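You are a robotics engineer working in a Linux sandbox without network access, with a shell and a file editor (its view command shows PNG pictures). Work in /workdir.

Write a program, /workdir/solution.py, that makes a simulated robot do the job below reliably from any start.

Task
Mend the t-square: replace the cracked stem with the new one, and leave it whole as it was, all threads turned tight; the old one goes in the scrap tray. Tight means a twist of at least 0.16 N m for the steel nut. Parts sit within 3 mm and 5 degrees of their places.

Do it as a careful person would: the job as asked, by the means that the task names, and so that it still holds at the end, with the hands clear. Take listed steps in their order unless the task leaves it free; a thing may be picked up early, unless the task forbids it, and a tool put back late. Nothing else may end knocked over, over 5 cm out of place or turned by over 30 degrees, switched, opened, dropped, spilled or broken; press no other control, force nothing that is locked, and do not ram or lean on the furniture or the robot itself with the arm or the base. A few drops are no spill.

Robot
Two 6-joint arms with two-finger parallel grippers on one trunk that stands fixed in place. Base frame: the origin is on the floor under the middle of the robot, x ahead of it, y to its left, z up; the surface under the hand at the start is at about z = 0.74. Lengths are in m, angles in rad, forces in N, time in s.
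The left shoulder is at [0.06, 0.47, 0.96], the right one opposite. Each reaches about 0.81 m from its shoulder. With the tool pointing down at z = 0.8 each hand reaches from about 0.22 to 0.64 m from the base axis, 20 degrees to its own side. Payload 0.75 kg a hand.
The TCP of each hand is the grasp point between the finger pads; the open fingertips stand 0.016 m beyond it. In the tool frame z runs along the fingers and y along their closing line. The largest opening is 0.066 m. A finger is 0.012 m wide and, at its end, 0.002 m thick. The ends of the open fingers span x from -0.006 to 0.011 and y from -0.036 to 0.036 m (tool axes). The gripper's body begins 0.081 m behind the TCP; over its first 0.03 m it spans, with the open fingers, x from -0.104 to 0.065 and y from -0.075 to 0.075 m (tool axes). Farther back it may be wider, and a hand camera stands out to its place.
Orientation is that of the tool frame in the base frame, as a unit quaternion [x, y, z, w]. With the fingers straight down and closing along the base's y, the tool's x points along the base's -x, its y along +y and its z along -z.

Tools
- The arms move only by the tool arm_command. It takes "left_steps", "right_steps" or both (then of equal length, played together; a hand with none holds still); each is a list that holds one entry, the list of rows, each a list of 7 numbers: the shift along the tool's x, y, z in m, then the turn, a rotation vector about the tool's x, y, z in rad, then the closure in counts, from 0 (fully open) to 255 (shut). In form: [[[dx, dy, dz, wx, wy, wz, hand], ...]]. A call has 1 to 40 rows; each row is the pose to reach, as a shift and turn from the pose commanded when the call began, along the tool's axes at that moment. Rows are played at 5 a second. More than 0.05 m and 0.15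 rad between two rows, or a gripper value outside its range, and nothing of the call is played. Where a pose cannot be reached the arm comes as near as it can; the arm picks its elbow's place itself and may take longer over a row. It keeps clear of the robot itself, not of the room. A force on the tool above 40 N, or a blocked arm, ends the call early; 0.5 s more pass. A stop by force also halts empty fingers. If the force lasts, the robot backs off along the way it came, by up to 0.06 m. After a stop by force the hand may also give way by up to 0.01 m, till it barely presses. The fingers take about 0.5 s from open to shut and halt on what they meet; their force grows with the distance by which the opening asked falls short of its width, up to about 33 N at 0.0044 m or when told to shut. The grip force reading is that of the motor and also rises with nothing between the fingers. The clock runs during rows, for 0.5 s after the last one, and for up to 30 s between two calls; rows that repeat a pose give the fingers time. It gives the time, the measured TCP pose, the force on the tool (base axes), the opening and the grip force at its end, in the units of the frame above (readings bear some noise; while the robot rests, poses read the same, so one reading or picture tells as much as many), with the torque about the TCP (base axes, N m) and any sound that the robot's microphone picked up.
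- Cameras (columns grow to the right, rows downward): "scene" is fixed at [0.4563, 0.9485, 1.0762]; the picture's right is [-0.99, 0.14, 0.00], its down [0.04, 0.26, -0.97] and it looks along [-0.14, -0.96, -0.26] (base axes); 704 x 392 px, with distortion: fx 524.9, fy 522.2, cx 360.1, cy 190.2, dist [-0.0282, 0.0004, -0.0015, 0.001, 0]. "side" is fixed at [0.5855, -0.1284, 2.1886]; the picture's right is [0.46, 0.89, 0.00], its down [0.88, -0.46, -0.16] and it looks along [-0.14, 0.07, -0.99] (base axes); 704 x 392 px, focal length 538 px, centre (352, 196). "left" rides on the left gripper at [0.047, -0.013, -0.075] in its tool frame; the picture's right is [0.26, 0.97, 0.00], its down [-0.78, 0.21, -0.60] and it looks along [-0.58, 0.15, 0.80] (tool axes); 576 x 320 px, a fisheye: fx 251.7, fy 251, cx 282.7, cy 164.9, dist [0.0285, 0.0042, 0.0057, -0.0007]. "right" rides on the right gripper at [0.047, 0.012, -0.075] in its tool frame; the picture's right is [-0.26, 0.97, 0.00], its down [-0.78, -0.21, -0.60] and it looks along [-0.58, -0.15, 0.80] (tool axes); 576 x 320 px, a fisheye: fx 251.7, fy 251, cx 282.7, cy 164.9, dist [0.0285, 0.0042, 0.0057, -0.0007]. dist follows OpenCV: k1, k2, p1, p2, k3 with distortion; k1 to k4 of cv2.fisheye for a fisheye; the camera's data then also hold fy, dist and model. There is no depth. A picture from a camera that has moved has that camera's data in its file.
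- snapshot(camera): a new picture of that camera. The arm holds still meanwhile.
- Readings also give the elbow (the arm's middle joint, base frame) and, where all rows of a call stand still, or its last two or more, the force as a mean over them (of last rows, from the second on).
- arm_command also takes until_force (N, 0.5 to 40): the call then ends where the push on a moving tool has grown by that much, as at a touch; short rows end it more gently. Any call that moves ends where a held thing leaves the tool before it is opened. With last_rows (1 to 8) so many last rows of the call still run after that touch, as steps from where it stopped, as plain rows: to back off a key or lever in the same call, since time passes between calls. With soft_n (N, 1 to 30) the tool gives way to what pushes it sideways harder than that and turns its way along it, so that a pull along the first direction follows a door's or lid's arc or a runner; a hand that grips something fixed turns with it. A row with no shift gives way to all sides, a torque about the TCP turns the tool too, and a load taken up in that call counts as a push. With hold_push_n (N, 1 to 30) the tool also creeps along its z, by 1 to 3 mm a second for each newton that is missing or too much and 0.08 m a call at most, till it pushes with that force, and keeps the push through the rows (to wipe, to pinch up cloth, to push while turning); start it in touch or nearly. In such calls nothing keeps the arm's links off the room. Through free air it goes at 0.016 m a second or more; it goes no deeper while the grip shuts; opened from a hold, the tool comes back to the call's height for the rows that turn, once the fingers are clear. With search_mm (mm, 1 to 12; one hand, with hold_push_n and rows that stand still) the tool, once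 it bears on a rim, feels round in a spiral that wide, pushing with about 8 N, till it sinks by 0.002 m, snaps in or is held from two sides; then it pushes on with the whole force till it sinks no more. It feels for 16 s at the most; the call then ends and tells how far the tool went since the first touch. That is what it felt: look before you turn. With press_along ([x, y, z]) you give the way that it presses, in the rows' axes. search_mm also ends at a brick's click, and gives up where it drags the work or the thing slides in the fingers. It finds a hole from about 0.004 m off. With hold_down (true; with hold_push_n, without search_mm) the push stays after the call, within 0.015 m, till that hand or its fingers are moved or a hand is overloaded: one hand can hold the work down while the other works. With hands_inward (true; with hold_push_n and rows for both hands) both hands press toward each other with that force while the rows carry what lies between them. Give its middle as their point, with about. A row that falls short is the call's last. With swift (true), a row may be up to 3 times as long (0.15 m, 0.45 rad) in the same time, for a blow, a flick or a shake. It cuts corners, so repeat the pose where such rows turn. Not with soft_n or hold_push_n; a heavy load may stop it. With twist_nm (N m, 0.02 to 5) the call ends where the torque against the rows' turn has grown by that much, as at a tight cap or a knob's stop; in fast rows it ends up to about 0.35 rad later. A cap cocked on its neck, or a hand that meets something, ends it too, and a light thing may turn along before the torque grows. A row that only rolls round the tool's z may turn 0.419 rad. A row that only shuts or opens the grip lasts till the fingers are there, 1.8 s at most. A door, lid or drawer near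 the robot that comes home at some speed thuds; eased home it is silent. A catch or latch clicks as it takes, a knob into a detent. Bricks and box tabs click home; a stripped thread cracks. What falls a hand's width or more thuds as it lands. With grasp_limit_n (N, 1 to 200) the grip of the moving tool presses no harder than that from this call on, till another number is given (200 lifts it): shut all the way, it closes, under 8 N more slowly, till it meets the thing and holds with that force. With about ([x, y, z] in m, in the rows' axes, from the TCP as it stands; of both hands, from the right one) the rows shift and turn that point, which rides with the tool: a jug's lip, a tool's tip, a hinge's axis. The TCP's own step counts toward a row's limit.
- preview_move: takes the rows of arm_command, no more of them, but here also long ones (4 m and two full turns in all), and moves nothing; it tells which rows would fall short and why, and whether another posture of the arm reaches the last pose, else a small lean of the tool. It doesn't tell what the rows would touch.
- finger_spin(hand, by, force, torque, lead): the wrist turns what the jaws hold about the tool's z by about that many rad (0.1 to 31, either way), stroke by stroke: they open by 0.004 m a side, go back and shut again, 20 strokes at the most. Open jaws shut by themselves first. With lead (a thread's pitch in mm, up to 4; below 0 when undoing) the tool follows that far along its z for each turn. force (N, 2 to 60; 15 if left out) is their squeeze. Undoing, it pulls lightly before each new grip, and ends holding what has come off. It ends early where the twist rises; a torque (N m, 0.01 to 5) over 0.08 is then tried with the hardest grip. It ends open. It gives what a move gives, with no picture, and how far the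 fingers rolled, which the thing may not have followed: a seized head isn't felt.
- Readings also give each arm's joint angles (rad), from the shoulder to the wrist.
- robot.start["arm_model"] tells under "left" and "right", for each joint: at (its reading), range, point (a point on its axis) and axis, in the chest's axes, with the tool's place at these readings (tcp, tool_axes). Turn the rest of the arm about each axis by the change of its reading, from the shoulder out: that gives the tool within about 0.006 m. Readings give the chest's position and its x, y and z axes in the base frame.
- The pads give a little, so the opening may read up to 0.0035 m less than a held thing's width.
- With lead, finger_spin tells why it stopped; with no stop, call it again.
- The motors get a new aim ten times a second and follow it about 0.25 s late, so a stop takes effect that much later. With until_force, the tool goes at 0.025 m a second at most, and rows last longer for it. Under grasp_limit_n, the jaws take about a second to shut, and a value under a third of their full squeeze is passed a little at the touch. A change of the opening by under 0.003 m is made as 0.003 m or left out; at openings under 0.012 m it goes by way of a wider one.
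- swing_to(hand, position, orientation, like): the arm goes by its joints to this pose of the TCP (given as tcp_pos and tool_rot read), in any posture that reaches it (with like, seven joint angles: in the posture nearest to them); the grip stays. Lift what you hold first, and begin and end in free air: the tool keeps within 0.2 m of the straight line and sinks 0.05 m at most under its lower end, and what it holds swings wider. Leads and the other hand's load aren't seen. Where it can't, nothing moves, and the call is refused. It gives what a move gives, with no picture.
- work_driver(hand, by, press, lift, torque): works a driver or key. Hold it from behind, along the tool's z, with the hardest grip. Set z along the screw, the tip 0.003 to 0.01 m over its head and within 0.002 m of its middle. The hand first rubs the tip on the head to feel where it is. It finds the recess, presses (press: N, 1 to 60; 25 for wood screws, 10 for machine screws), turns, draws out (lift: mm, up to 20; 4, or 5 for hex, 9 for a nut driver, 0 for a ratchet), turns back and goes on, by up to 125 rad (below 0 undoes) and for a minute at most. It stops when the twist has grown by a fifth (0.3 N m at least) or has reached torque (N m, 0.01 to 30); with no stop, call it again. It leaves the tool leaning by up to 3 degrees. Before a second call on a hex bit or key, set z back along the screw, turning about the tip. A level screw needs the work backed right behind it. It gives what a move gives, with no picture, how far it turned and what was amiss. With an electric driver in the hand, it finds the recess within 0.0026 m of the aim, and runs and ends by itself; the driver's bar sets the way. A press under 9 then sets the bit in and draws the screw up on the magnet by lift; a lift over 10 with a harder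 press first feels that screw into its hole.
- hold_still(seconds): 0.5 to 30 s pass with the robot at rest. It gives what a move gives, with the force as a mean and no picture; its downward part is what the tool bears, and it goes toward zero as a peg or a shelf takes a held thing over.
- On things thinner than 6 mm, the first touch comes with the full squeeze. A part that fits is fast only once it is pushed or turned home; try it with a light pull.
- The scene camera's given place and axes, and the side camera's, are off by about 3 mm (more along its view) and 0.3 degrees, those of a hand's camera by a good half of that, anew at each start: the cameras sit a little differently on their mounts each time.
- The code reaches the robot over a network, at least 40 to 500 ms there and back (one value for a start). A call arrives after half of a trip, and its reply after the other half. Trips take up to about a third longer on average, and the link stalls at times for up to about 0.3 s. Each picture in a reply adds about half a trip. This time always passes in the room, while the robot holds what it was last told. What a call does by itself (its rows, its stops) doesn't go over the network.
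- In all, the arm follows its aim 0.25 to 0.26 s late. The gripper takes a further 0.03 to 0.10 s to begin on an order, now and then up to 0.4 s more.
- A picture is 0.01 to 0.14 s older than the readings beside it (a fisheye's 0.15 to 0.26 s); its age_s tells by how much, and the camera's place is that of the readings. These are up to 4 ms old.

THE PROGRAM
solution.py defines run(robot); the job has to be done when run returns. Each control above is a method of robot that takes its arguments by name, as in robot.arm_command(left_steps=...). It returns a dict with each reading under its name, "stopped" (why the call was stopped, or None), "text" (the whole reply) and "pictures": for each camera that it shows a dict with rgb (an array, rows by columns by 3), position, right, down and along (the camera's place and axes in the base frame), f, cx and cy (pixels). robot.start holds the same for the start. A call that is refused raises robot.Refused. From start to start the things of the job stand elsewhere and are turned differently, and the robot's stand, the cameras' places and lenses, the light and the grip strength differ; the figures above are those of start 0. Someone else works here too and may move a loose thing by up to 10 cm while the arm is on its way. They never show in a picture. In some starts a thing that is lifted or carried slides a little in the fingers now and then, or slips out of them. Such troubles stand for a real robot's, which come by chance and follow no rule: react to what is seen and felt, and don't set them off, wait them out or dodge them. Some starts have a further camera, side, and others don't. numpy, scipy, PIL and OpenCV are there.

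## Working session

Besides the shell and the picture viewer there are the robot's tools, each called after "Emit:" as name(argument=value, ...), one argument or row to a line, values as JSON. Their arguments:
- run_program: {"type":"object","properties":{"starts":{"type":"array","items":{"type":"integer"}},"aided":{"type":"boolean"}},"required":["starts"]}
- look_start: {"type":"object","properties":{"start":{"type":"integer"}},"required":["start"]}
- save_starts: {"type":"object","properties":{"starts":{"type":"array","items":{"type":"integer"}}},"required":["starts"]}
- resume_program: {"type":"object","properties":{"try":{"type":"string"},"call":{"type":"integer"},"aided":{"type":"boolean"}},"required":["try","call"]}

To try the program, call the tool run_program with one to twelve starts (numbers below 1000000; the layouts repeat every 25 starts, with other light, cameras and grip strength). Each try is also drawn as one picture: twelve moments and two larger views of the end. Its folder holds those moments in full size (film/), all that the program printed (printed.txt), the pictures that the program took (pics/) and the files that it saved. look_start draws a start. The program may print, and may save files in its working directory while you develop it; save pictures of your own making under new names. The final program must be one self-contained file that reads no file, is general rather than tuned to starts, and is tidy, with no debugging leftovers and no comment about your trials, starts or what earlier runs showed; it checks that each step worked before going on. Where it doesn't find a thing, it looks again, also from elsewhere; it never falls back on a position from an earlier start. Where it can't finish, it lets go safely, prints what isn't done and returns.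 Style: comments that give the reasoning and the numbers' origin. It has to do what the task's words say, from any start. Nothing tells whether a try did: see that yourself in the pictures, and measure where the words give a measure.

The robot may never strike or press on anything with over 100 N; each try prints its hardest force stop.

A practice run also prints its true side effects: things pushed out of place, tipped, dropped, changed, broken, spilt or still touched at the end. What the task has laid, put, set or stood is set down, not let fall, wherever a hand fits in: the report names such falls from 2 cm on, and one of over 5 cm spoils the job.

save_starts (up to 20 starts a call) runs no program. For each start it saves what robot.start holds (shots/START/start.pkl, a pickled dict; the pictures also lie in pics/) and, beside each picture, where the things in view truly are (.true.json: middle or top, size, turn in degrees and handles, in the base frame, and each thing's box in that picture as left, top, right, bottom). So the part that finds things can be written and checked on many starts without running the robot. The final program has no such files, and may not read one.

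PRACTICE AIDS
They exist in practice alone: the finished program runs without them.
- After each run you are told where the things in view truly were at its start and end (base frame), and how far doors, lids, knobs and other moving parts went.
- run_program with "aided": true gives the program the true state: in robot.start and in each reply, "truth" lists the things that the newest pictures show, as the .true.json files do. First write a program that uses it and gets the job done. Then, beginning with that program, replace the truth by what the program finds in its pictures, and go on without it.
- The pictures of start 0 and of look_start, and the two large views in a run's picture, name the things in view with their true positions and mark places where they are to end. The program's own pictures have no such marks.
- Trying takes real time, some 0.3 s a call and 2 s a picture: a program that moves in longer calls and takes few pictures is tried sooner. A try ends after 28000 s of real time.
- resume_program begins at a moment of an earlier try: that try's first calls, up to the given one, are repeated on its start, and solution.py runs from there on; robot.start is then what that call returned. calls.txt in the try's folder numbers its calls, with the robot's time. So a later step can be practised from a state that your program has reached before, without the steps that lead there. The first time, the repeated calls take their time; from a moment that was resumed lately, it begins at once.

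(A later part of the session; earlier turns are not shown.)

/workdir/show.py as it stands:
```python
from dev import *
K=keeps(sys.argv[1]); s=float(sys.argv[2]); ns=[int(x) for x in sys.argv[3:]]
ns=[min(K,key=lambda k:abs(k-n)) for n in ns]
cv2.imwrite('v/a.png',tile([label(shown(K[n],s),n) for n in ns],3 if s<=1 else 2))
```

```bash
cd /workdir && cut -c1-230 runs/016_start54/notes.txt
```

```text
[16] mount 0.9418604651162791 [ 47.47  -9.92 -72.56]
[16] spot setting jig [0.53 0.05] -108 0.84 428
[16] spot setting jig [ 0.44 -0.21] 72 0.49 159
[16] spot setting jig [ 0.52 -0.21] 92 0.51 165
[16] spot setting jig [0.53 0.1 ] -104 0.31 164
[18] spot setting jig [0.52 0.05] -104 0.81 419
[18] spot setting jig [ 0.45 -0.22] 76 0.46 143
[18] spot setting jig [0.55 0.15] -104 0.30 118
[18] spot setting jig [ 0.44 -0.26] 76 0.43 125
[20] spot scrap tray [0.51 0.21] -176 0.99 88
[20] spot scrap tray [0.51 0.21] 4 0.99 89
[20] spot scrap tray [0.56 0.21] 4 0.37 49
[20] spot scrap tray [0.56 0.22] -176 0.37 49
[22] spot scrap tray [0.51 0.21] 4 0.93 87
[22] spot scrap tray [0.51 0.21] -176 0.92 86
[22] spot scrap tray [0.56 0.21] -176 0.48 52
[22] spot scrap tray [0.56 0.21] 4 0.44 48
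[24] mount 0.8850574712643678 [ 48.25  12.42 -75.44]
[24] spot spare stem board [ 0.62 -0.43] 172 0.77 219
[24] spot spare stem board [ 0.34 -0.39] -8 0.51 156
[24] spot spare stem board [ 0.67 -0.43] 172 0.48 135
[24] spot spare stem board [ 0.25 -0.38] -8 0.68 154
[26] spot spare stem board [ 0.75 -0.68] 152 0.00 0
[26] spot spare stem board [ 0.52 -0.56] -28 0.00 0
[26] spot spare stem board [ 0.63 -0.79] 108 0.00 0
[26] spot spare stem board [ 0.55 -0.54] -72 0.11 8
[28] spot spare stem board [ 0.61 -0.42] 172 0.83 177
[28] spot spare stem board [ 0.35 -0.39] -4 0.69 154
[28] spot spare stem board [0.55 0.04] -112 0.45 140
[28] spot spare stem board [ 0.58 -0.41] -32 0.16 27
[30] spot spare stem board [ 0.74 -0.67] 152 0.04 2
[30] spot spare stem board [ 0.51 -0.55] -28 0.00 0
[30] spot spare stem board [ 0.63 -0.79] 108 0.00 0
[30] spot spare stem board [ 0.55 -0.54] -72 0.00 0
[32] spot spare stem board [ 0.58 -0.42] 172 0.72 178
[32] spot spare stem board [ 0.63 -0.44] 168 0.70 181
[32] spot spare stem board [ 0.34 -0.37] -12 0.72 184
[32] spot spare stem board [ 0.72 -0.42] 176 0.59 124
[34] spot spare stem board [ 0.62 -0.43] 172 0.66 261
[34] spot spare stem board [ 0.73 -0.68] 152 0.00 0
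[34] spot spare stem board [ 0.5  -0.56] -28 0.00 0
[34] spot spare stem board [ 0.62 -0.8 ] 108 0.00 0
[36] look setting jig 0.86 403/390  [4.67 7.22 2.66] [ 0.32 -0.44  5.65] off [-0.23 -0.49  0.59  0.42  0.37 -3.66]
[38] look setting jig 0.29 4/14  [0. 0. 0.] [0. 0. 0.] off [-0.63 -0.38 -0.43  1.4   0.58 -3.44]
[40] look setting jig 0.89 464/511  [-5.62  0.65 -2.2 ] [-0.88 -0.12  0.05] off [-1.33 -0.5   0.17  2.05  0.7  -3.76]
[40] checkpoint s0
[43] look setting jig 0.76 286/375  [ 4.64 -0.87 -3.06] [0.18 0.31 0.11] off [-0.69  0.03 -0.27  1.71  0.62 -2.21]
[45] look setting jig 0.77 259/357  [-0.05 -0.07  0.03] [-0.04  0.04 -0.02] off [-0.69  0.04 -0.31  1.69  0.7  -2.21]
[52] look setting jig 0.80 247/332  [-0.31  0.04  0.07] [-0.01  0.02  0.07] off [-0.72 -0.09 -0.05  1.68  0.59 -2.18]
[52] slide [-77.22  13.  ] 16.0 [-5.6, 4.9, 1.4] [-0.19, -0.12, 0.03] []
[54] look setting jig 0.78 234/329  [-0.29 -0.67 -0.41] [0.01 0.17 1.36] off [-0.66 -0.16  0.17  1.54  0.56 -2.01]
[54] slide [-10.51  -4.09] 4.121137704884481 [10.4, -7.6, -2.5] [0.61, 0.07, -0.46] []
[56] look setting jig 0.77 236/324  [-0.09  0.11 -0.03] [-0.01  0.03  0.23] off [-0.66 -0.14  0.14  1.53  0.59 -2.01]
[56] slide [-10.49  -3.95] 4.082092476722864 [8.4, -2.0, -2.4] [-0.32, -0.04, -0.69] []
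[58] look setting jig 0.77 240/337  [-0.07 -0.22  0.15] [0.03 0.01 0.33] off [-0.65 -0.15  0.13  1.49  0.61 -1.97]
[58] slide [-10.74  -3.97] 4.037142053006667 [8.8, -4.4, -1.3] [-0.3, 0.05, -0.67] []
[60] look setting jig 0.75 225/345  [-0.03 -0.12  0.04] [-0.05 -0.05  0.3 ] off [-0.67 -0.17  0.16  1.57  0.6  -2.02]
[63] look setting jig 0.78 287/389  [ 0.07  0.43 -0.09] [-0.09 -0.03  0.06] off [-0.73 -0.15  0.14  1.67  0.63 -2.16]
[67] look setting jig 0.86 221/268  [0.51 0.3  0.45] [-0.38 -0.41 -0.23] off [-0.92 -0.07 -0.1   2.26  0.78 -2.71]
[69] look setting jig 0.82 147/180  [0.47 0.01 1.28] [ 0.39  0.05 -0.03] off [-0.8  -0.43  0.33  1.92  0.48 -2.58]
[69] see first nut 0.88 50 [ 0.37 -0.18  0.35] [ 0.04  0.06 -0.  ] 1
[73] undo 0.34759150226331553 0.9230986699329929 []
[76] look setting jig 0.85 146/179  [-0.05 -0.13 -0.06] [ 0.22  0.04 -0.19] off [-0.72 -0.49  0.47  1.73  0.27 -2.47]
[76] see first nut 0.98 56 [ 0.5  -0.29  0.34] [0.04 0.07 0.  ] 1
[81] undo 1.610538228108034 1.8461973398659859 []
[84] look setting jig 0.83 155/185  [ 0.27 -0.62 -0.01] [ 0.13  0.04 -0.01] off [-0.66 -0.55  0.58  1.59  0.15 -2.37]
[84] see first nut 0.93 54 [ 0.4  -0.26 -0.17] [ 0.06  0.07 -0.  ] 1
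[91] undo 2.3591266266352813 2.769296009798979 []
[94] look setting jig 0.81 140/175  [0.41 1.14 0.32] [-0.03 -0.01  0.11] off [-0.67 -0.48  0.39  1.62  0.3  -2.37]
[94] see first nut 0.91 50 [ 0.32 -0.06  0.29] [0.01 0.05 0.  ] 1
[102] undo 3.572409578543441 3.6923946797319718 []
[105] look setting jig 0.86 139/168  [-0.93 -0.47  0.02] [-0.09 -0.07  0.  ] off [-0.72 -0.51  0.43  1.74  0.29 -2.5 ]
[105] see first nut 0.98 51 [ 0.27 -0.13 -0.09] [ 0.04  0.03 -0.  ] 1
[110] undo 4.405160474290979 4.615493349664965 []
[113] look setting jig 0.87 145/172  [0.28 0.21 0.07] [ 0.   -0.07 -0.05] off [-0.74 -0.54  0.48  1.79  0.22 -2.58]
[113] see first nut 0.86 48 [ 0.37 -0.22  0.09] [ 0.05  0.05 -0.  ] 1
[116] undo 5.419994199945689 5.538592019597959 []
[119] look setting jig 0.82 145/182  [ 0.37 -0.27  0.03] [ 0.11  0.06 -0.13] off [-0.69 -0.57  0.53  1.66  0.17 -2.48]
[119] see first nut 0.91 51 [ 0.34 -0.19  0.32] [ 0.03  0.07 -0.  ] 1
[123] undo 6.0 6.461690689530952 []
[126] look setting jig 0.83 149/187  [-0.18 -0.21 -0.22] [0.04 0.01 0.13] off [-0.68 -0.58  0.6   1.63  0.08 -2.46]
[126] see first nut 0.93 54 [ 0.47 -0.24  0.66] [ 0.06  0.1  -0.  ] 1
[132] undo 6.0 7.384789359463945 []
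[134] look setting jig 0.78 156/206  [-0.13 -0.27 -0.96] [-0.29  0.16 -0.11] off [-0.7  -0.4   0.45  1.72  0.38 -2.54]
[134] see first nut 0.79 31 [ 0.27 -0.16  1.51] [-0.02 -0.01  0.01] 1
[138] look setting jig 0.83 217/284  [-0.32 -0.2  -0.27] [0.16 0.01 0.13] off [-0.66 -0.52  0.74  1.59  0.11 -2.3 ]
[138] see first nut 0.95 37 [0.17 0.14 0.6 ] [-0.02  0.02 -0.  ] 1
[139] set down t=237.7 tcp [ 0.6  0.7 19. ] tilt [ 0.9 -0.5] j6 0.14 w 0.0216 F [-4.8, 5.6, 1.3] Mz 0.02 g 30.4  
[142] look setting jig 0.82 268/339  [ 0.35  0.16 -0.2 ] [ 0.01 -0.13  0.04] off [-0.68 -0.75  1.24  1.66 -0.26 -2.35]
[142] see first nut 0.97 56 [ 1.64  0.25 -0.08] [-0.01 -0.   -0.  ] 1
[142] checkpoint s1
[146] look setting jig 0.81 340/445  [-0.32  0.54  0.28] [-0.61 -0.19 -0.21] off [-0.93 -0.23  0.15  2.2   0.64 -2.81]
[148] look setting jig 0.78 270/369  [-0.05  0.05 -0.32] [-0.06 -0.02  0.1 ] off [-0.94 -0.11 -0.02  2.26  0.73 -2.81]
[148] see second nut 0.94 51 [ 0.03 -0.01 -0.2 ] [0. 0. 0.] 1
[153] undo 0.0 0.9230986699329929 []
[156] look setting jig 0.70 204/323  [ 0.57 -0.53 -0.06] [ 0.02  0.03 -0.04] off [-0.9  -0.08 -0.06  2.22  0.75 -2.79]
[156] see second nut 0.96 52 [ 0.45 -0.19 -0.36] [0.03 0.06 0.  ] 1
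[163] undo 0.5590790174464857 1.8461973398659859 []
[166] look setting jig 0.75 225/322  [-0.23  0.23 -0.08] [-0.06 -0.03 -0.13] off [-0.93 -0.04 -0.13  2.28  0.81 -2.85]
[166] see second nut 0.92 49 [ 0.39 -0.27  0.09] [0.04 0.05 0.  ] 1
[172] undo 1.5690198933180701 2.769296009798979 []
[175] look setting jig 0.75 243/355  [-1.01 -0.69  0.27] [0.05 0.05 0.01] off [-0.92 -0.26  0.25  2.21  0.65 -2.85]
[175] see second nut 0.97 56 [ 0.26 -0.17  0.06] [0.03 0.05 0.  ] 1
[183] undo 2.5542803578157622 3.6923946797319718 []
[186] look setting jig 0.77 265/367  [0.47 0.29 0.01] [ 0.06  0.01 -0.08] off [-0.91 -0.44  0.61  2.16  0.43 -2.81]
[186] see second nut 0.84 49 [ 0.3  -0.13  0.17] [0.03 0.04 0.  ] 1
[195] undo 3.6519941167696484 4.615493349664965 []
[198] look setting jig 0.10 32/385  [0. 0. 0.] [0. 0. 0.] off [-0.91 -0.44  0.61  2.16  0.43 -2.81]
[198] SETBACK the setting jig is not where it was
[203] spot setting jig [0.44 0.07] -92 0.87 356
[203] spot setting jig [ 0.43 -0.21] 88 0.44 136
[203] spot setting jig [0.44 0.12] -92 0.42 187
[203] spot setting jig [ 0.5 -0.2] 108 0.09 21
[205] spot setting jig [0.45 0.07] -96 0.89 431
[205] spot setting jig [ 0.43 -0.21] 88 0.52 201
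[205] spot setting jig [ 0.43 -0.26] 88 0.52 176
[205] spot setting jig [0.44 0.15] -92 0.27 156
[209] look setting jig 0.78 300/390  [-0.46  0.83 -1.48] [-0.64 -0.26 -0.07] off [-1.07  0.12 -0.33  2.47  0.99 -3.16]
[211] look setting jig 0.76 237/329  [-0.17 -0.18  0.24] [-0.03  0.04  0.05] off [-1.07 -0.11  0.08  2.46  0.86 -3.05]
[211] see second nut 0.91 51 [ 0.07  0.22 -0.55] [-0.03 -0.01  0.  ] 1
[221] undo 4.026612455124541 3.9497111250575334 []
[224] look setting jig 0.80 273/369  [-0.29 -0.16 -0.43] [ 0.06 -0.04 -0.05] off [-1.07 -0.13  0.2   2.45  0.69 -3.09]
[224] see second nut 0.78 45 [-0.    0.14 -0.15] [-0.02  0.02 -0.  ] 1
[228] undo 4.795524590456853 4.872809794990527 []
[231] look setting jig 0.79 263/359  [-0.44 -0.17  0.32] [-0.04 -0.1   0.1 ] off [-1.11 -0.15  0.18  2.55  0.69 -3.2 ]
[231] see second nut 0.81 47 [-0.17  0.07 -0.48] [-0.   -0.02 -0.  ] 1
[237] undo 5.239092412407214 5.795908464923521 []
[240] look setting jig 0.78 265/362  [-0.04  0.04 -0.17] [ 0.02 -0.02  0.07] off [-1.12 -0.2   0.31  2.55  0.58 -3.2 ]
[240] see second nut 0.42 14 [ 0.52 -0.21 -1.09] [ 0.11  0.08 -0.  ] 3
[247] SETBACK the second nut is not where it was
[252] look setting jig 0.87 368/437  [-0.02  0.34  0.24] [ 0.61  0.07 -0.16] off [-0.98 -0.53  0.9   2.09 -0.08 -3.13]
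[252] spot second nut [0.47 0.07 0.78] -0 0.74 27 0.039999999999999994 0.040999999900051876
[252] spot second nut [0.5  0.12 0.74] -0 0.31 18 -4.163336342344337e-17 0.0
[252] spot second nut [0.5  0.06 0.79] -0 0.30 13 0.039999999999999994 0.02729999990003762
[252] spot second nut [0.57 0.   0.74] -0 0.70 21 -4.163336342344337e-17 0.0
[252] spot second nut [0.41 0.07 0.78] -0 0.59 23 0.039999999999999994 0.040999999900051876
[252] spot second nut [0.46 0.04 0.77] 0 0.51 14 0.03199999999999999 0.0329999999000421
[252] spot second nut [0.43 0.09 0.75] -0 0.26 11 0.01399999999999997 0.0329999999000421
[252] spot second nut [0.45 0.12 0.74] -0 0.35 10 -4.163336342344337e-17 0.0
[252] spot second nut [0.45 0.01 0.78] 0 0.33 16 0.03199999999999999 0.0329999999000421
[252] spot second nut [ 0.61 -0.    0.74] 0 0.29 17 -4.163336342344337e-17 0.0
[252] spot second nut [0.48 0.13 0.74] -0 0.37 14 -4.163336342344337e-17 0.0
[252] spot second nut [0.45 0.07 0.78] 0 0.35 12 0.039999999999999994 0.040999999900037665
[254] look setting jig 0.85 281/347  [0.09 0.04 0.15] [-0.04 -0.02  0.  ] off [-0.99 -0.53  0.86  2.13 -0.03 -3.13]
[254] spot second nut [0.47 0.07 0.78] 0 0.62 23 0.039999999999999994 0.040999999900037665
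[254] spot second nut [0.5  0.13 0.74] -0 0.20 8 -4.163336342344337e-17 0.003999999900003104
[254] spot second nut [0.44 0.07 0.78] 0 0.39 13 0.039999999999999994 0.040999999900037665
[254] spot second nut [0.49 0.06 0.78] 0 0.54 19 0.039999999999999994 0.040999999900037665
[254] spot second nut [0.46 0.04 0.77] -0 0.59 10 0.03199999999999999 0.0329999999000421
[254] spot second nut [0.56 0.01 0.74] 0 0.30 8 -4.163336342344337e-17 0.0
[254] spot second nut [0.62 0.02 0.74] 0 0.54 30 -4.163336342344337e-17 0.0
[254] spot second nut [ 0.61 -0.    0.74] 0 0.56 30 -4.163336342344337e-17 0.0
[254] spot second nut [0.45 0.13 0.74] -0 0.26 6 -4.163336342344337e-17 0.003999999900017315
[254] spot second nut [0.56 0.08 0.73] 0 0.24 9 -4.163336342344337e-17 0.0
[254] spot second nut [0.43 0.09 0.75] -0 0.36 15 0.01399999999999997 0.0329999999000421
[254] spot second nut [0.58 0.05 0.74] -0 0.28 16 -4.163336342344337e-17 0.0
[256] look setting jig 0.60 127/212  [-0.42  0.39  0.18] [-0.07  0.02  0.01] off [-1.05 -0.37  0.52  2.15  0.22 -3.18]
[256] spot second nut [0.47 0.04 0.77] -0 0.55 32 0.03199999999999999 0.0329999999000421
[256] spot second nut [0.47 0.07 0.78] -0 0.40 23 0.039999999999999994 0.040999999900051876
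[256] spot second nut [0.48 0.09 0.76] 0 0.33 15 0.01399999999999997 0.03299999990002789
[256] spot second nut [0.62 0.04 0.74] -0 0.41 15 -4.163336342344337e-17 0.0
[256] spot second nut [0.5  0.09 0.76] 0 0.44 23 0.021999999999999978 0.021999999900032208
[256] spot second nut [0.5  0.11 0.74] -0 0.35 12 -4.163336342344337e-17 0.0
[256] spot second nut [0.67 0.06 0.74] 0 0.25 15 -4.163336342344337e-17 0.0
[256] spot second nut [0.53 0.14 0.75] -0 0.41 12 0.003999999999999962 0.003999999900017315
[256] spot second nut [0.49 0.13 0.74] -0 0.33 17 -4.163336342344337e-17 0.003999999900003104
[256] spot second nut [0.5  0.06 0.77] 0 0.26 9 0.027999999999999983 0.02729999990003762
[256] spot second nut [0.57 0.28 0.75] 0 0.30 7 0.003999999999999962 0.003999999900017315
[256] spot second nut [0.46 0.28 0.75] 0 0.38 8 0.003999999999999962 0.003999999900003104
[258] look setting jig 0.62 122/203  [-0.09  0.61  0.2 ] [-0.12 -0.06  0.08] off [-1.1  -0.09 -0.04  2.27  0.58 -3.14]
[258] spot second nut [0.47 0.04 0.77] -0 0.50 27 0.03199999999999999 0.0329999999000421
[258] spot second nut [0.48 0.07 0.78] 0 0.52 30 0.039999999999999994 0.040999999900051876
[258] spot second nut [0.63 0.14 0.75] -0 0.27 15 0.003999999999999962 0.003999999900017315
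[258] spot second nut [0.5  0.12 0.74] -0 0.28 14 -4.163336342344337e-17 0.0
[258] spot second nut [0.5  0.09 0.76] -0 0.45 21 0.017999999999999974 0.021999999900032208
[258] spot second nut [0.65 0.16 0.75] -0 0.34 16 0.003999999999999962 0.003999999900017315
[258] spot second nut [0.61 0.09 0.74] 0 0.46 21 -4.163336342344337e-17 0.0
[258] spot second nut [0.66 0.1  0.75] -0 0.32 17 -4.163336342344337e-17 0.0
[258] spot second nut [0.47 0.09 0.76] -0 0.26 13 0.01399999999999997 0.01399999990002243
[258] spot second nut [0.61 0.16 0.75] 0 0.31 15 0.003999999999999962 0.003999999900017315
[258] spot second nut [0.67 0.13 0.74] -0 0.23 12 -4.163336342344337e-17 0.0
[258] spot second nut [0.49 0.14 0.74] 0 0.47 23 0.003999999999999962 0.003999999900017315
[260] look setting jig 0.77 235/314  [-0.77 -0.61  0.47] [ 0.12 -0.06 -0.13] off [-1.08 -0.43  0.46  2.24  0.29 -3.13]
[260] spot second nut [0.38 0.02 0.77] -0 0.72 42 0.02599999999999998 0.02642295006322115
[260] spot second nut [0.52 0.13 0.75] 0 0.52 25 0.003999999999999962 0.003999999900017315
[260] spot second nut [0.4  0.12 0.74] -0 0.35 20 -4.163336342344337e-17 0.0
[260] spot second nut [0.57 0.1  0.75] 0 0.22 12 -4.163336342344337e-17 0.0
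[260] spot second nut [0.4  0.09 0.75] 0 0.40 17 0.01399999999999997 0.02729999990002341
[260] spot second nut [0.41 0.07 0.78] -0 0.67 30 0.039999999999999994 0.040999999900037665
[260] spot second nut [0.54 0.09 0.76] 0 0.62 33 0.01399999999999997 0.01399999990000822
[260] spot second nut [0.5  0.13 0.74] -0 0.55 20 -4.163336342344337e-17 0.003999999900017315
[260] spot second nut [0.38 0.09 0.77] -0 0.41 24 0.027999999999999983 0.02729999990002341
[260] spot second nut [0.45 0.11 0.74] -0 0.45 3 -4.163336342344337e-17 0.01399999990000822
[260] spot second nut [0.4  0.15 0.74] -0 0.31 17 0.003999999999999962 0.003999999900017315
[260] spot second nut [0.38 0.07 0.77] -0 0.40 23 0.027999999999999983 0.02729999990003762
[262] look setting jig 0.71 179/275  [ 0.11 -1.92  0.4 ] [ 0.12  0.08 -0.08] off [-0.82 -0.58  0.67  2.08  0.22 -2.78]
[262] spot second nut [0.38 0.07 0.77] 0 0.54 26 0.027999999999999983 0.02729999990002341
[262] spot second nut [ 0.36 -0.03  0.76] 0 0.41 19 0.01399999999999997 0.01399999990000822
[262] spot second nut [0.37 0.11 0.76] -0 0.25 15 0.01399999999999997 0.0
[262] spot second nut [0.43 0.03 0.78] 0 0.48 20 0.03199999999999999 0.0329999999000421
[262] spot second nut [0.44 0.02 0.77] 0 0.30 13 0.03199999999999999 0.0329999999000421
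[262] spot second nut [ 0.36 -0.05  0.75] -0 0.42 11 0.01399999999999997 0.01399999990000822
[262] spot second nut [ 0.36 -0.    0.76] -0 0.32 15 0.01399999999999997 0.01399999990002243
[262] spot second nut [ 0.43 -0.05  0.77] 2 0.00 0 0.03199999999999999 0.0329999999000421
[262] spot second nut [0.38 0.05 0.77] -0 0.21 5 0.027999999999999983 0.02729999990002341
[262] spot second nut [0.34 0.12 0.74] -0 0.36 9 -4.163336342344337e-17 0.0
[262] spot second nut [0.44 0.01 0.77] 0 0.45 18 0.03199999999999999 0.0329999999000421
[264] look setting jig 0.63 213/354  [-0.16  0.67 -0.22] [0.03 0.12 0.27] off [-0.83 -0.42  0.43  1.97  0.38 -2.42]
[264] spot second nut [0.42 0.13 0.75] 0 0.50 17 0.00199999999999996 0.003999999900003104
[264] spot second nut [0.47 0.03 0.77] 0 0.81 47 0.03199999999999999 0.0329999999000421
[264] spot second nut [0.4  0.07 0.78] -0 0.51 15 0.039999999999999994 0.040999999900037665
[264] spot second nut [0.47 0.07 0.78] -0 0.65 37 0.039999999999999994 0.040999999900051876
[264] spot second nut [0.48 0.05 0.78] -0 0.60 33 0.039999999999999994 0.040999999900037665
[264] spot second nut [0.37 0.01 0.77] 0 0.48 12 0.02599999999999998 0.026422657817661843
[264] spot second nut [0.39 0.12 0.74] 0 0.48 18 -4.163336342344337e-17 0.0
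[264] spot second nut [0.48 0.04 0.77] 0 0.45 19 0.03199999999999999 0.0329999999000421
[264] spot second nut [0.5  0.   0.75] 0 0.27 16 0.01399999999999997 0.01399999990002243
[264] spot second nut [0.35 0.12 0.74] -0 0.36 19 -4.163336342344337e-17 0.0
[264] spot second nut [0.36 0.02 0.76] -0 0.46 23 0.01399999999999997 0.01399999990002243
[264] spot second nut [0.36 0.06 0.76] -0 0.27 14 0.021999999999999978 0.02199999990004642
[266] look setting jig 0.84 244/308  [-0.08 -0.02 -1.8 ] [ 0.18 -0.12 -0.21] off [-0.81 -0.52  0.97  1.93 -0.27 -2.61]
[266] spot second nut [0.47 0.03 0.77] -0 0.68 31 0.03199999999999999 0.0329999999000421
[266] spot second nut [0.41 0.06 0.78] 0 0.43 19 0.039999999999999994 0.040999999900037665
[266] spot second nut [0.44 0.03 0.77] -0 0.49 22 0.03199999999999999 0.0329999999000421
[266] spot second nut [0.43 0.01 0.77] 0 0.32 18 0.03199999999999999 0.0329999999000421
[266] spot second nut [ 0.54 -0.03  0.76] -0 0.48 11 0.01399999999999997 0.0
[266] spot second nut [ 0.46 -0.04  0.77] 1 0.00 0 0.03199999999999999 0.0329999999000421
[266] spot second nut [ 0.61 -0.02  0.74] -0 0.31 16 -4.163336342344337e-17 0.0
[266] spot second nut [0.42 0.07 0.78] 0 0.50 25 0.039999999999999994 0.040999999900037665
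[266] spot second nut [ 0.6  -0.04  0.75] 0 0.24 13 -4.163336342344337e-17 0.0
[266] spot second nut [0.43 0.06 0.78] -0 0.42 20 0.039999999999999994 0.040999999900037665
[266] spot second nut [0.42 0.11 0.76] -0 0.44 13 0.01399999999999997 0.0
[266] spot second nut [0.57 0.01 0.74] 0 0.20 12 -4.163336342344337e-17 0.0
[266] SETBACK the left hand cannot get at the second nut
[266] SETBACK the left hand cannot get at the second nut
[266] SETBACK the left hand cannot get at the second nut
[266] SETBACK the left hand cannot get at the second nut
[273] look setting jig 0.74 268/399  [0.4  0.7  0.78] [-0.13 -0.08  0.18] off [-0.89 -0.4   0.56  2.1   0.03 -2.59]
[275] look setting jig 0.71 232/360  [ 0.27 -0.06 -0.25] [-0.05 -0.04  0.02] off [-0.89 -0.33  0.49  2.16  0.04 -2.58]
[284] look setting jig 0.66 176/299  [ 0.12 -0.18  0.04] [ 0.04 -0.03 -0.01] off [-0.86 -0.38  0.56  2.15 -0.04 -2.57]
[284] slide [ 67.18 -16.01] -11.939944549795257 [0.4, -1.1, -0.4] [-0.05, -0.17, -0.02] []
[286] look setting jig 0.61 174/309  [0.27 0.45 0.54] [-0.11 -0.   -0.02] off [-0.87 -0.34  0.37  2.21  0.21 -2.62]
[286] slide [8.25 1.91] -1.3992537646172332 [-14.0, 11.2, 3.2] [-0.4, 0.06, 0.24] []
[288] look setting jig 0.63 185/311  [-0.03 -0.25  0.01] [-0.03  0.01  0.02] off [-0.87 -0.31  0.32  2.21  0.26 -2.62]
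[288] slide [8.09 1.77] -1.4884153981178876 [-14.4, 11.9, 5.0] [0.08, -0.17, 0.26] []
[290] look setting jig 0.63 183/313  [-0.   -0.29  0.03] [-0.03  0.07 -0.04] off [-0.86 -0.26  0.22  2.17  0.37 -2.57]
[290] slide [7.91 1.97] -1.4304055135661626 [-14.6, 10.7, 4.6] [0.19, -0.09, 0.24] []
[292] look setting jig 0.66 190/314  [-0.11 -0.25 -0.03] [-0.02 -0.02  0.05] off [-0.87 -0.25  0.2   2.2   0.39 -2.6 ]
[295] look setting jig 0.76 269/363  [0.09 0.45 0.1 ] [ 0.03 -0.01 -0.13] off [-0.87 -0.22  0.13  2.19  0.41 -2.59]
```

View /workdir/runs/016_start54/film.png

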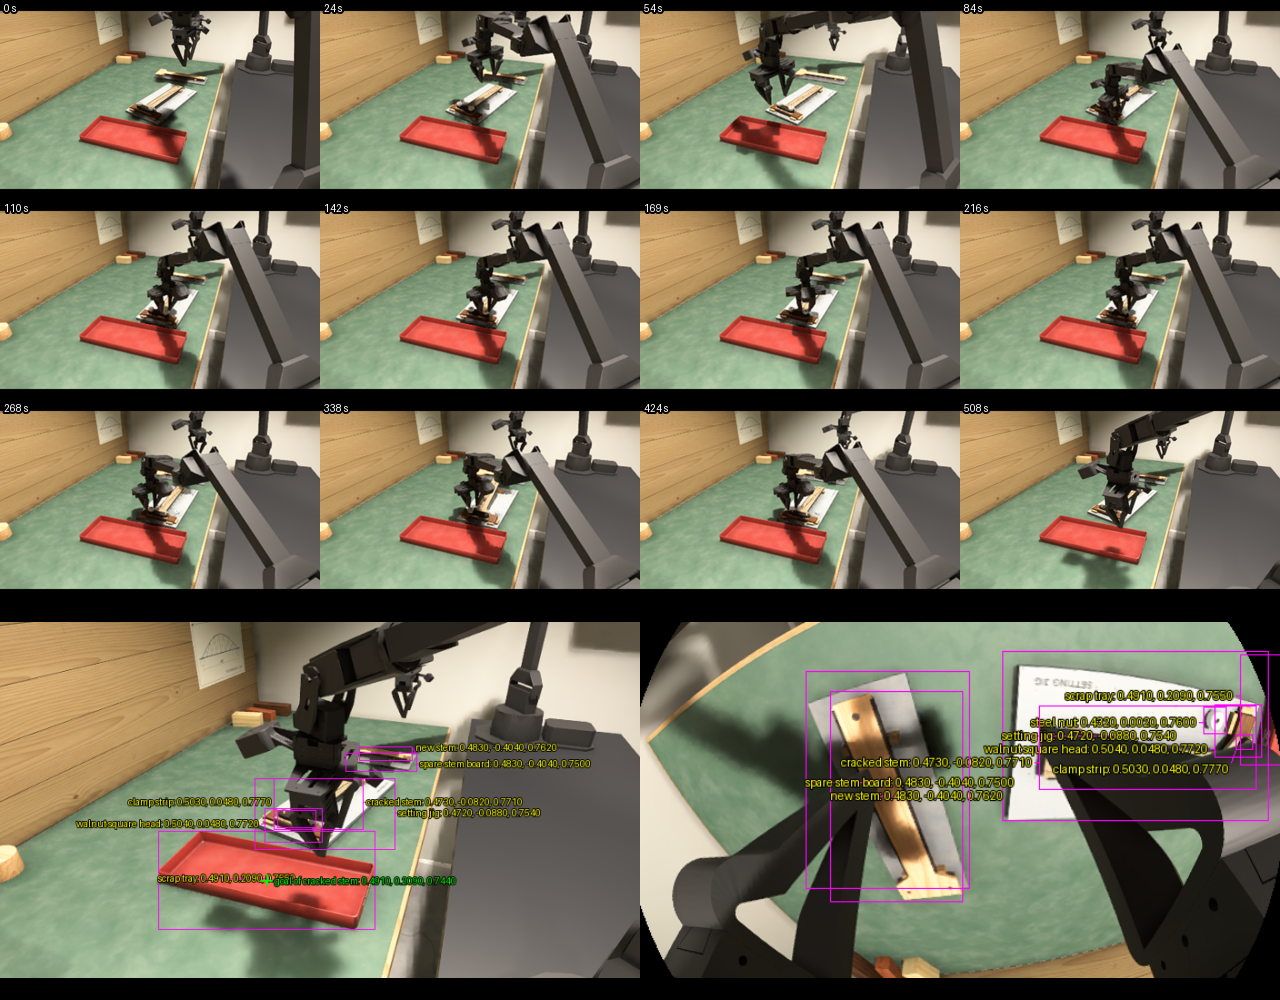

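```bash
cd /workdir && python3 show.py 016 1 186 198 224 231 240 252 24 32 34; python3 - <<'E'
import pickle,numpy as np
np.set_printoptions(precision=3,suppress=True,linewidth=220)
L=pickle.load(open('/workdir/runs/016_start54/log.pkl','rb'))
for n,a,k,r in L:
    if 186<=n<=199 or 229<=n<=248 or 24<=n<=26:
        side='right' if n<30 else 'left'
        rows=k.get(side+'_steps',[[]])[0]
        print(n,a,len(rows),np.array(rows[-1]) if rows else '',r['time'],r[side+'_tcp_pos'],'j6',r[side+'_joint angles'][6],r[side+'_gripper_width'],r[side+'_force'],r[side+'_ft_torque'][2],[l for l in r['text'].split('\n') if 'sound' in l or 'thud' in l])
E
```

```text
Traceback (most recent call last):
  File "<stdin>", line 8, in <module>
KeyError: 'time'
```

View /workdir/v/a.png

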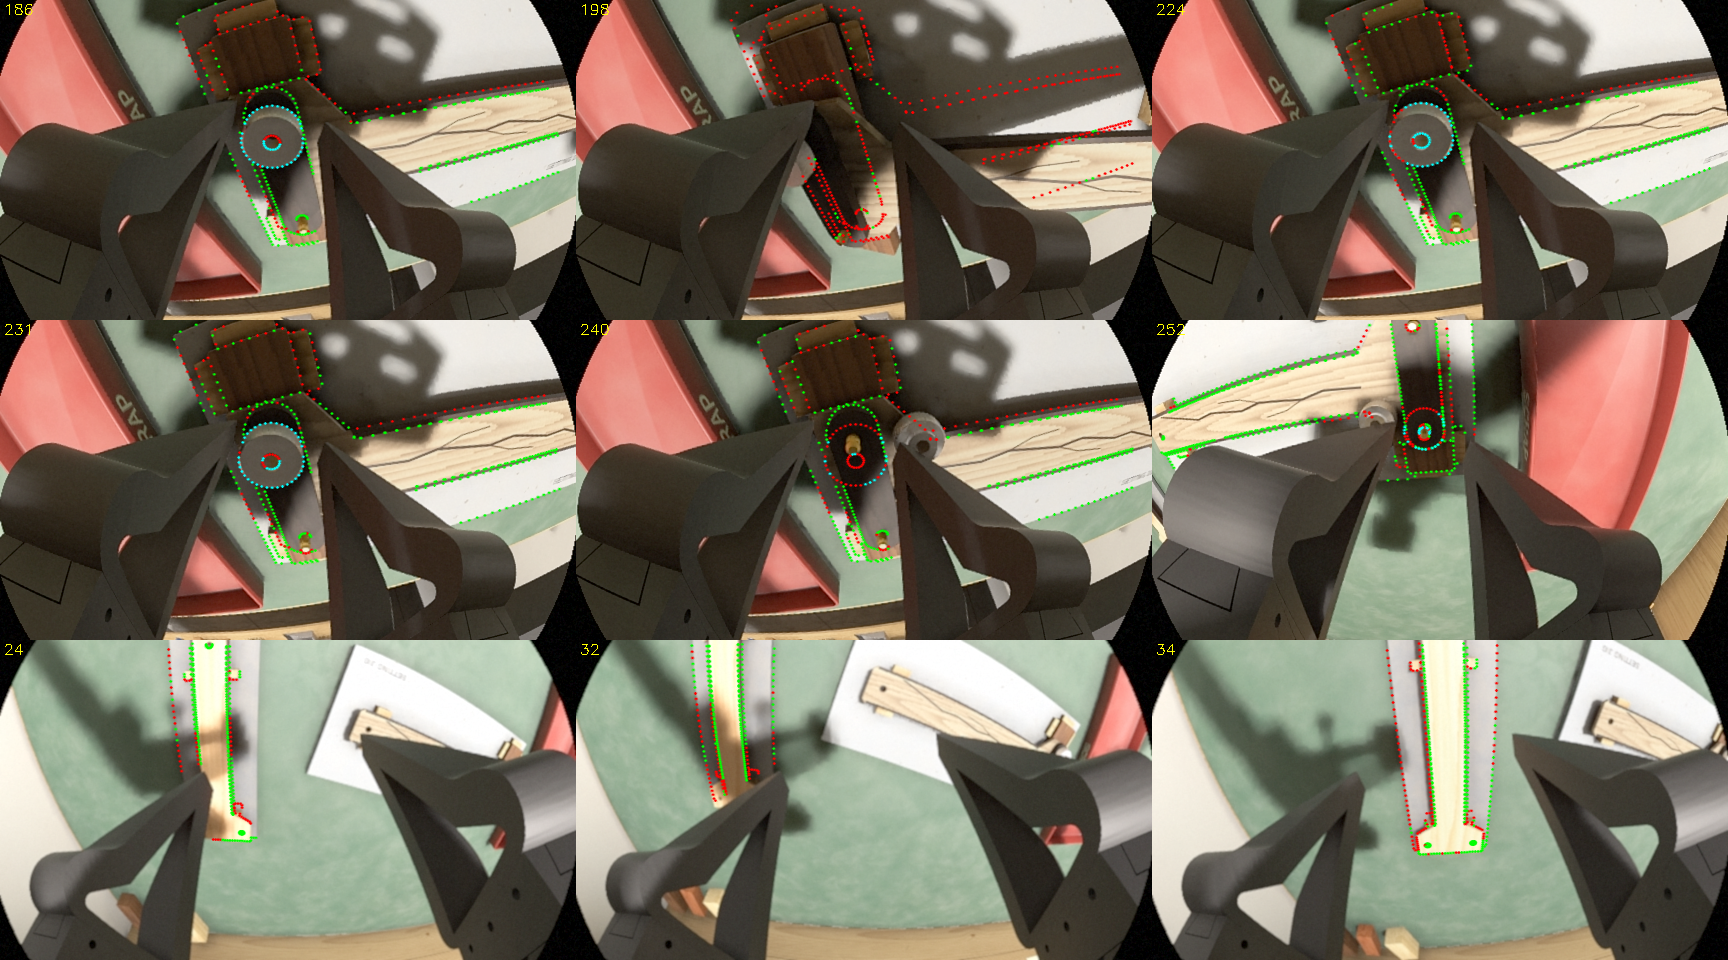

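```bash
cd /workdir && cat > lg.py <<'E'
import pickle,numpy as np,sys,glob
np.set_printoptions(precision=1,suppress=True,linewidth=220)
L=pickle.load(open(sorted(glob.glob(f'/workdir/runs/{sys.argv[1]}*/log.pkl'))[0],'rb'))
side=sys.argv[2]; rs=[tuple(map(int,a.split('-'))) for a in sys.argv[3:]]
for n,a,k,r in L:
    if any(x<=n<=y for x,y in rs):
        if a=='snapshot': print(n,'snap'); continue
        rows=k.get(side+'_steps',[[]])[0]
        print(n,len(rows),np.array(rows[-1])*[1e3,1e3,1e3,57.3,57.3,57.3,1] if rows else '',r['time'],np.array(r[side+'_tcp_pos'])*1e3,'q',np.array(r[side+'_joint angles'])[[0,1,3,4,5,6]]*57.3,r[side+'_gripper_width'],r[side+'_force'],r[side+'_ft_torque'][2],[l[:90] for l in r['text'].split('\n') if not l.startswith(('left','right','chest','time','taken'))] or '')
E
python3 lg.py 016 left 172-199 229-241
```

```text
172 15 [   0.     0.     0.     0.     0.  -332.3  255. ] 293.3 [481.1  58.1 803.8] q [ 45.1  60.4  39.8  -2.2  78.8 166. ] 0.0216 [5.2, -3.8, -1.0] -0.03 
173 2 [  0.    0.    0.    0.    0.    0.  119.8] 294.5 [481.2  57.8 802.2] q [ 45.1  60.3  40.2  -2.2  78.2 166.3] 0.0347 [5.2, -3.9, -1.8] 0.0 
174 15 [  0.    0.    0.    0.    0.  332.5 119.8] 298.5 [480.7  56.7 804.3] q [  45.2   60.2   40.    -2.2   78.6 -165.6] 0.0347 [3.0, -2.1, -2.4] 0.0 
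175 snap
176 2 [  1.8  -4.7   9.2   0.2  -0.7  -0.8 119.8] 300.4 [485.2  56.2 808.4] q [  44.9   60.8   38.    -2.2   79.5 -165.8] 0.0347 [-1.8, 2.1, 1.5] -0.05 
177 2 [ -7.3   3.9   9.5   0.4  -1.5   0.5 119.8] 301.7 [480.2  58.2 799.8] q [  45.2   61.    39.5   -2.2   79.  -165.6] 0.0347 [1.1, -1.5, 1.6] 0.04 
178 2 [  7.   -3.3  -5.3  -0.3   1.1  -0.5 119.8] 302.9 [485.7  55.8 804.1] q [  45.    62.    36.6   -2.4   80.1 -165.5] 0.0347 [-2.1, 2.0, 0.8] -0.02 
179 2 [ -5.7   2.5  -5.    0.1  -0.5   0.5 119.8] 304.1 [480.1  59.8 795.4] q [  45.1   62.    38.3   -2.3   80.  -165.7] 0.0347 [3.6, -3.5, -1.9] -0.02 
180 2 [  5.    0.9  -9.9  -0.4   1.4  -0.1 119.8] 305.4 [481.3  57.5 801.5] q [  45.1   61.2   38.6   -2.3   79.5 -165.7] 0.0347 [5.3, -6.4, -1.7] 0.0 
181 2 [  1.2  -0.5  -0.    0.1   0.3  -0.1 119.8] 306.6 [481.7  57.3 802.1] q [  45.1   61.2   38.5   -2.3   79.5 -165.6] 0.0347 [2.8, -1.6, -1.3] 0.0 
182 2 [  0.   0.   0.   0.   0.   0. 255.] 308.0 [482.1  57.1 804.2] q [  45.2   61.2   38.2   -2.4   79.8 -165.6] 0.0216 [-3.2, 3.2, -0.2] 0.03 
183 15 [   0.     0.     0.     0.     0.  -332.3  255. ] 311.9 [481.8  56.9 806.5] q [ 45.2  61.   38.1  -2.4  80.  166.2] 0.0216 [-5.9, 5.5, -3.2] -0.03 
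184 2 [  0.    0.    0.    0.    0.    0.  119.8] 313.4 [482.7  55.8 808.1] q [ 45.2  61.   37.8  -2.4  80.  166.7] 0.0356 [-2.0, 1.9, -0.6] -0.02 
185 15 [  0.    0.    0.    0.    0.  332.9 119.8] 317.3 [483.6  55.1 807.1] q [  45.2   60.9   38.1   -2.3   79.4 -165.6] 0.0356 [5.5, -4.6, -0.8] 0.01 
186 snap
187 2 [ -8.3  -4.9  17.2   0.4  -2.5  -0.8 119.8] 319.2 [480.2  60.5 799.9] q [  45.    60.9   39.6   -2.3   79.3 -165.8] 0.0356 [2.9, -2.3, 0.2] -0.01 
188 2 [  6.2   1.5  -6.5  -0.4   1.2  -0.1 119.8] 320.4 [485.   56.4 807.5] q [  44.9   61.7   36.6   -2.1   80.7 -165.8] 0.0356 [-6.4, 7.0, 0.6] 0.0 
189 2 [ -6.4   2.2  -2.7   0.1  -0.6   0.4 119.8] 321.7 [478.9  61.9 796.7] q [  45.    60.9   40.1   -2.1   79.2 -165.6] 0.0356 [7.6, -6.8, -0.6] 0.01 
190 2 [  5.6   2.2   0.6  -0.2   0.9   0.1 119.8] 322.9 [483.3  55.3 808.9] q [  45.1   61.    37.7   -2.1   80.  -165.7] 0.0356 [-7.1, 6.7, 0.1] 0.03 
191 2 [ -5.9  -5.    9.3   0.4  -1.5  -0.3 119.8] 324.1 [478.9  61.1 796.5] q [  45.    61.    40.    -2.1   79.1 -165.7] 0.0356 [3.7, -4.4, 0.9] 0.01 
192 2 [  7.4   5.3 -10.2  -0.4   1.8   0.3 119.8] 325.3 [484.2  54.5 810.3] q [  45.1   61.    37.4   -2.3   80.  -165.7] 0.0356 [-2.8, 2.9, 0.2] 0.0 
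193 2 [ -7.2  -5.2  10.6   0.4  -1.8  -0.3 119.8] 326.5 [482.4  59.  802.8] q [  44.9   61.2   38.5   -2.2   79.8 -165.8] 0.0356 [0.9, -1.1, 1.1] -0.02 
194 2 [  0.   0.   0.   0.   0.   0. 255.] 328.2 [481.6  58.6 802.3] q [  45.    61.2   38.5   -2.    79.8 -165.8] 0.0216 [-3.6, 1.8, 2.1] 0.03 
195 15 [   0.     0.     0.     0.     0.  -332.3  255. ] 332.1 [481.2  58.3 802.5] q [ 45.   61.   38.8  -2.1  79.6 165.8] 0.0216 [-2.4, 2.4, 5.1] -0.02 
196 2 [  0.    0.    0.    0.    0.    0.  119.8] 333.5 [480.7  60.5 798.5] q [ 44.9  61.4  38.7  -2.1  79.9 166.4] 0.0347 [-7.0, 6.9, 0.1] -0.05 
197 15 [  0.    0.    0.    0.    0.  332.6 119.8] 337.5 [476.6  48.4 807.4] q [  45.9   60.9   38.    -1.9   79.6 -165.7] 0.0342 [-0.2, -1.8, 4.1] 0.01 
198 snap
199 4 [  5.3  -0.2 -35.2  -0.4   1.6  -0.2 119.8] 339.9 [480.6  58.6 816.6] q [  45.    60.4   37.3   -2.1   82.  -166.1] 0.0347 [1.9, -1.1, -1.8] -0.03 
229 2 [  0.    0.    0.    0.    0.    0.  119.8] 395.9 [475.1  59.8 806. ] q [ 45.5  58.4  43.2  -2.5  77.5 166.3] 0.0353 [-2.2, 2.2, 0.8] -0.01 
230 15 [  0.    0.    0.    0.    0.  332.5 119.8] 399.7 [475.3  59.3 805.6] q [  45.5   58.7   42.8   -2.5   77.7 -165.6] 0.0353 [0.5, -1.0, 1.6] -0.01 
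231 snap
232 2 [ -2.7  -2.8  -0.    0.8  -0.8  -0.4 119.8] 401.8 [474.4  63.4 801.4] q [  45.5   58.7   43.7   -3.1   77.6 -165.6] 0.0353 [-0.2, -0.4, 0.3] -0.01 
233 2 [  6.5  -2.7 -14.1  -0.9   1.7  -0.5 119.8] 403.1 [475.8  65.  803.4] q [  45.2   58.7   43.3   -2.8   78.1 -165.6] 0.0353 [-0.4, -0.2, -1.5] 0.0 
234 2 [  0.7   2.4  -0.   -0.7   0.2   0.2 119.8] 404.3 [476.8  61.5 804.6] q [  45.2   58.6   43.3   -2.3   77.3 -165.6] 0.0353 [6.3, -5.9, -1.6] -0.01 
235 2 [ -0.5   0.2  -0.   -0.1  -0.1   0.1 119.8] 405.5 [475.8  60.6 804.8] q [  45.2   58.5   43.3   -1.9   77.3 -166.2] 0.0353 [3.8, -4.6, -1.4] -0.03 
236 2 [  0.   0.   0.   0.   0.   0. 255.] 406.9 [476.3  62.  805.3] q [  45.1   58.5   43.3   -1.9   77.5 -166.2] 0.0216 [0.1, -0.1, -0.1] 0.04 
237 15 [   0.     0.     0.     0.     0.  -332.3  255. ] 410.8 [478.3  61.1 808.8] q [ 45.   58.3  43.   -1.9  77.5 165.7] 0.0216 [6.1, -5.4, 1.4] 0.01 
238 2 [  0.    0.    0.    0.    0.    0.  119.8] 412.3 [478.2  61.2 808.3] q [ 45.   58.2  43.2  -1.9  77.4 165.8] 0.0344 [7.2, -5.5, -0.7] -0.01 
239 15 [  0.    0.    0.    0.    0.  332.  119.8] 416.1 [478.6  60.9 810.6] q [  45.    58.1   42.9   -1.9   77.6 -165.4] 0.0344 [1.5, -1.8, -0.7] 0.0 
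240 snap
241 2 [ -9.8   4.2  15.8   1.1  -2.    0.1 119.8] 418.0 [470.4  59.4 805.4] q [  45.9   58.4   43.5   -2.5   78.1 -165.2] 0.0344 [-3.8, 4.2, 0.2] -0.01 
```

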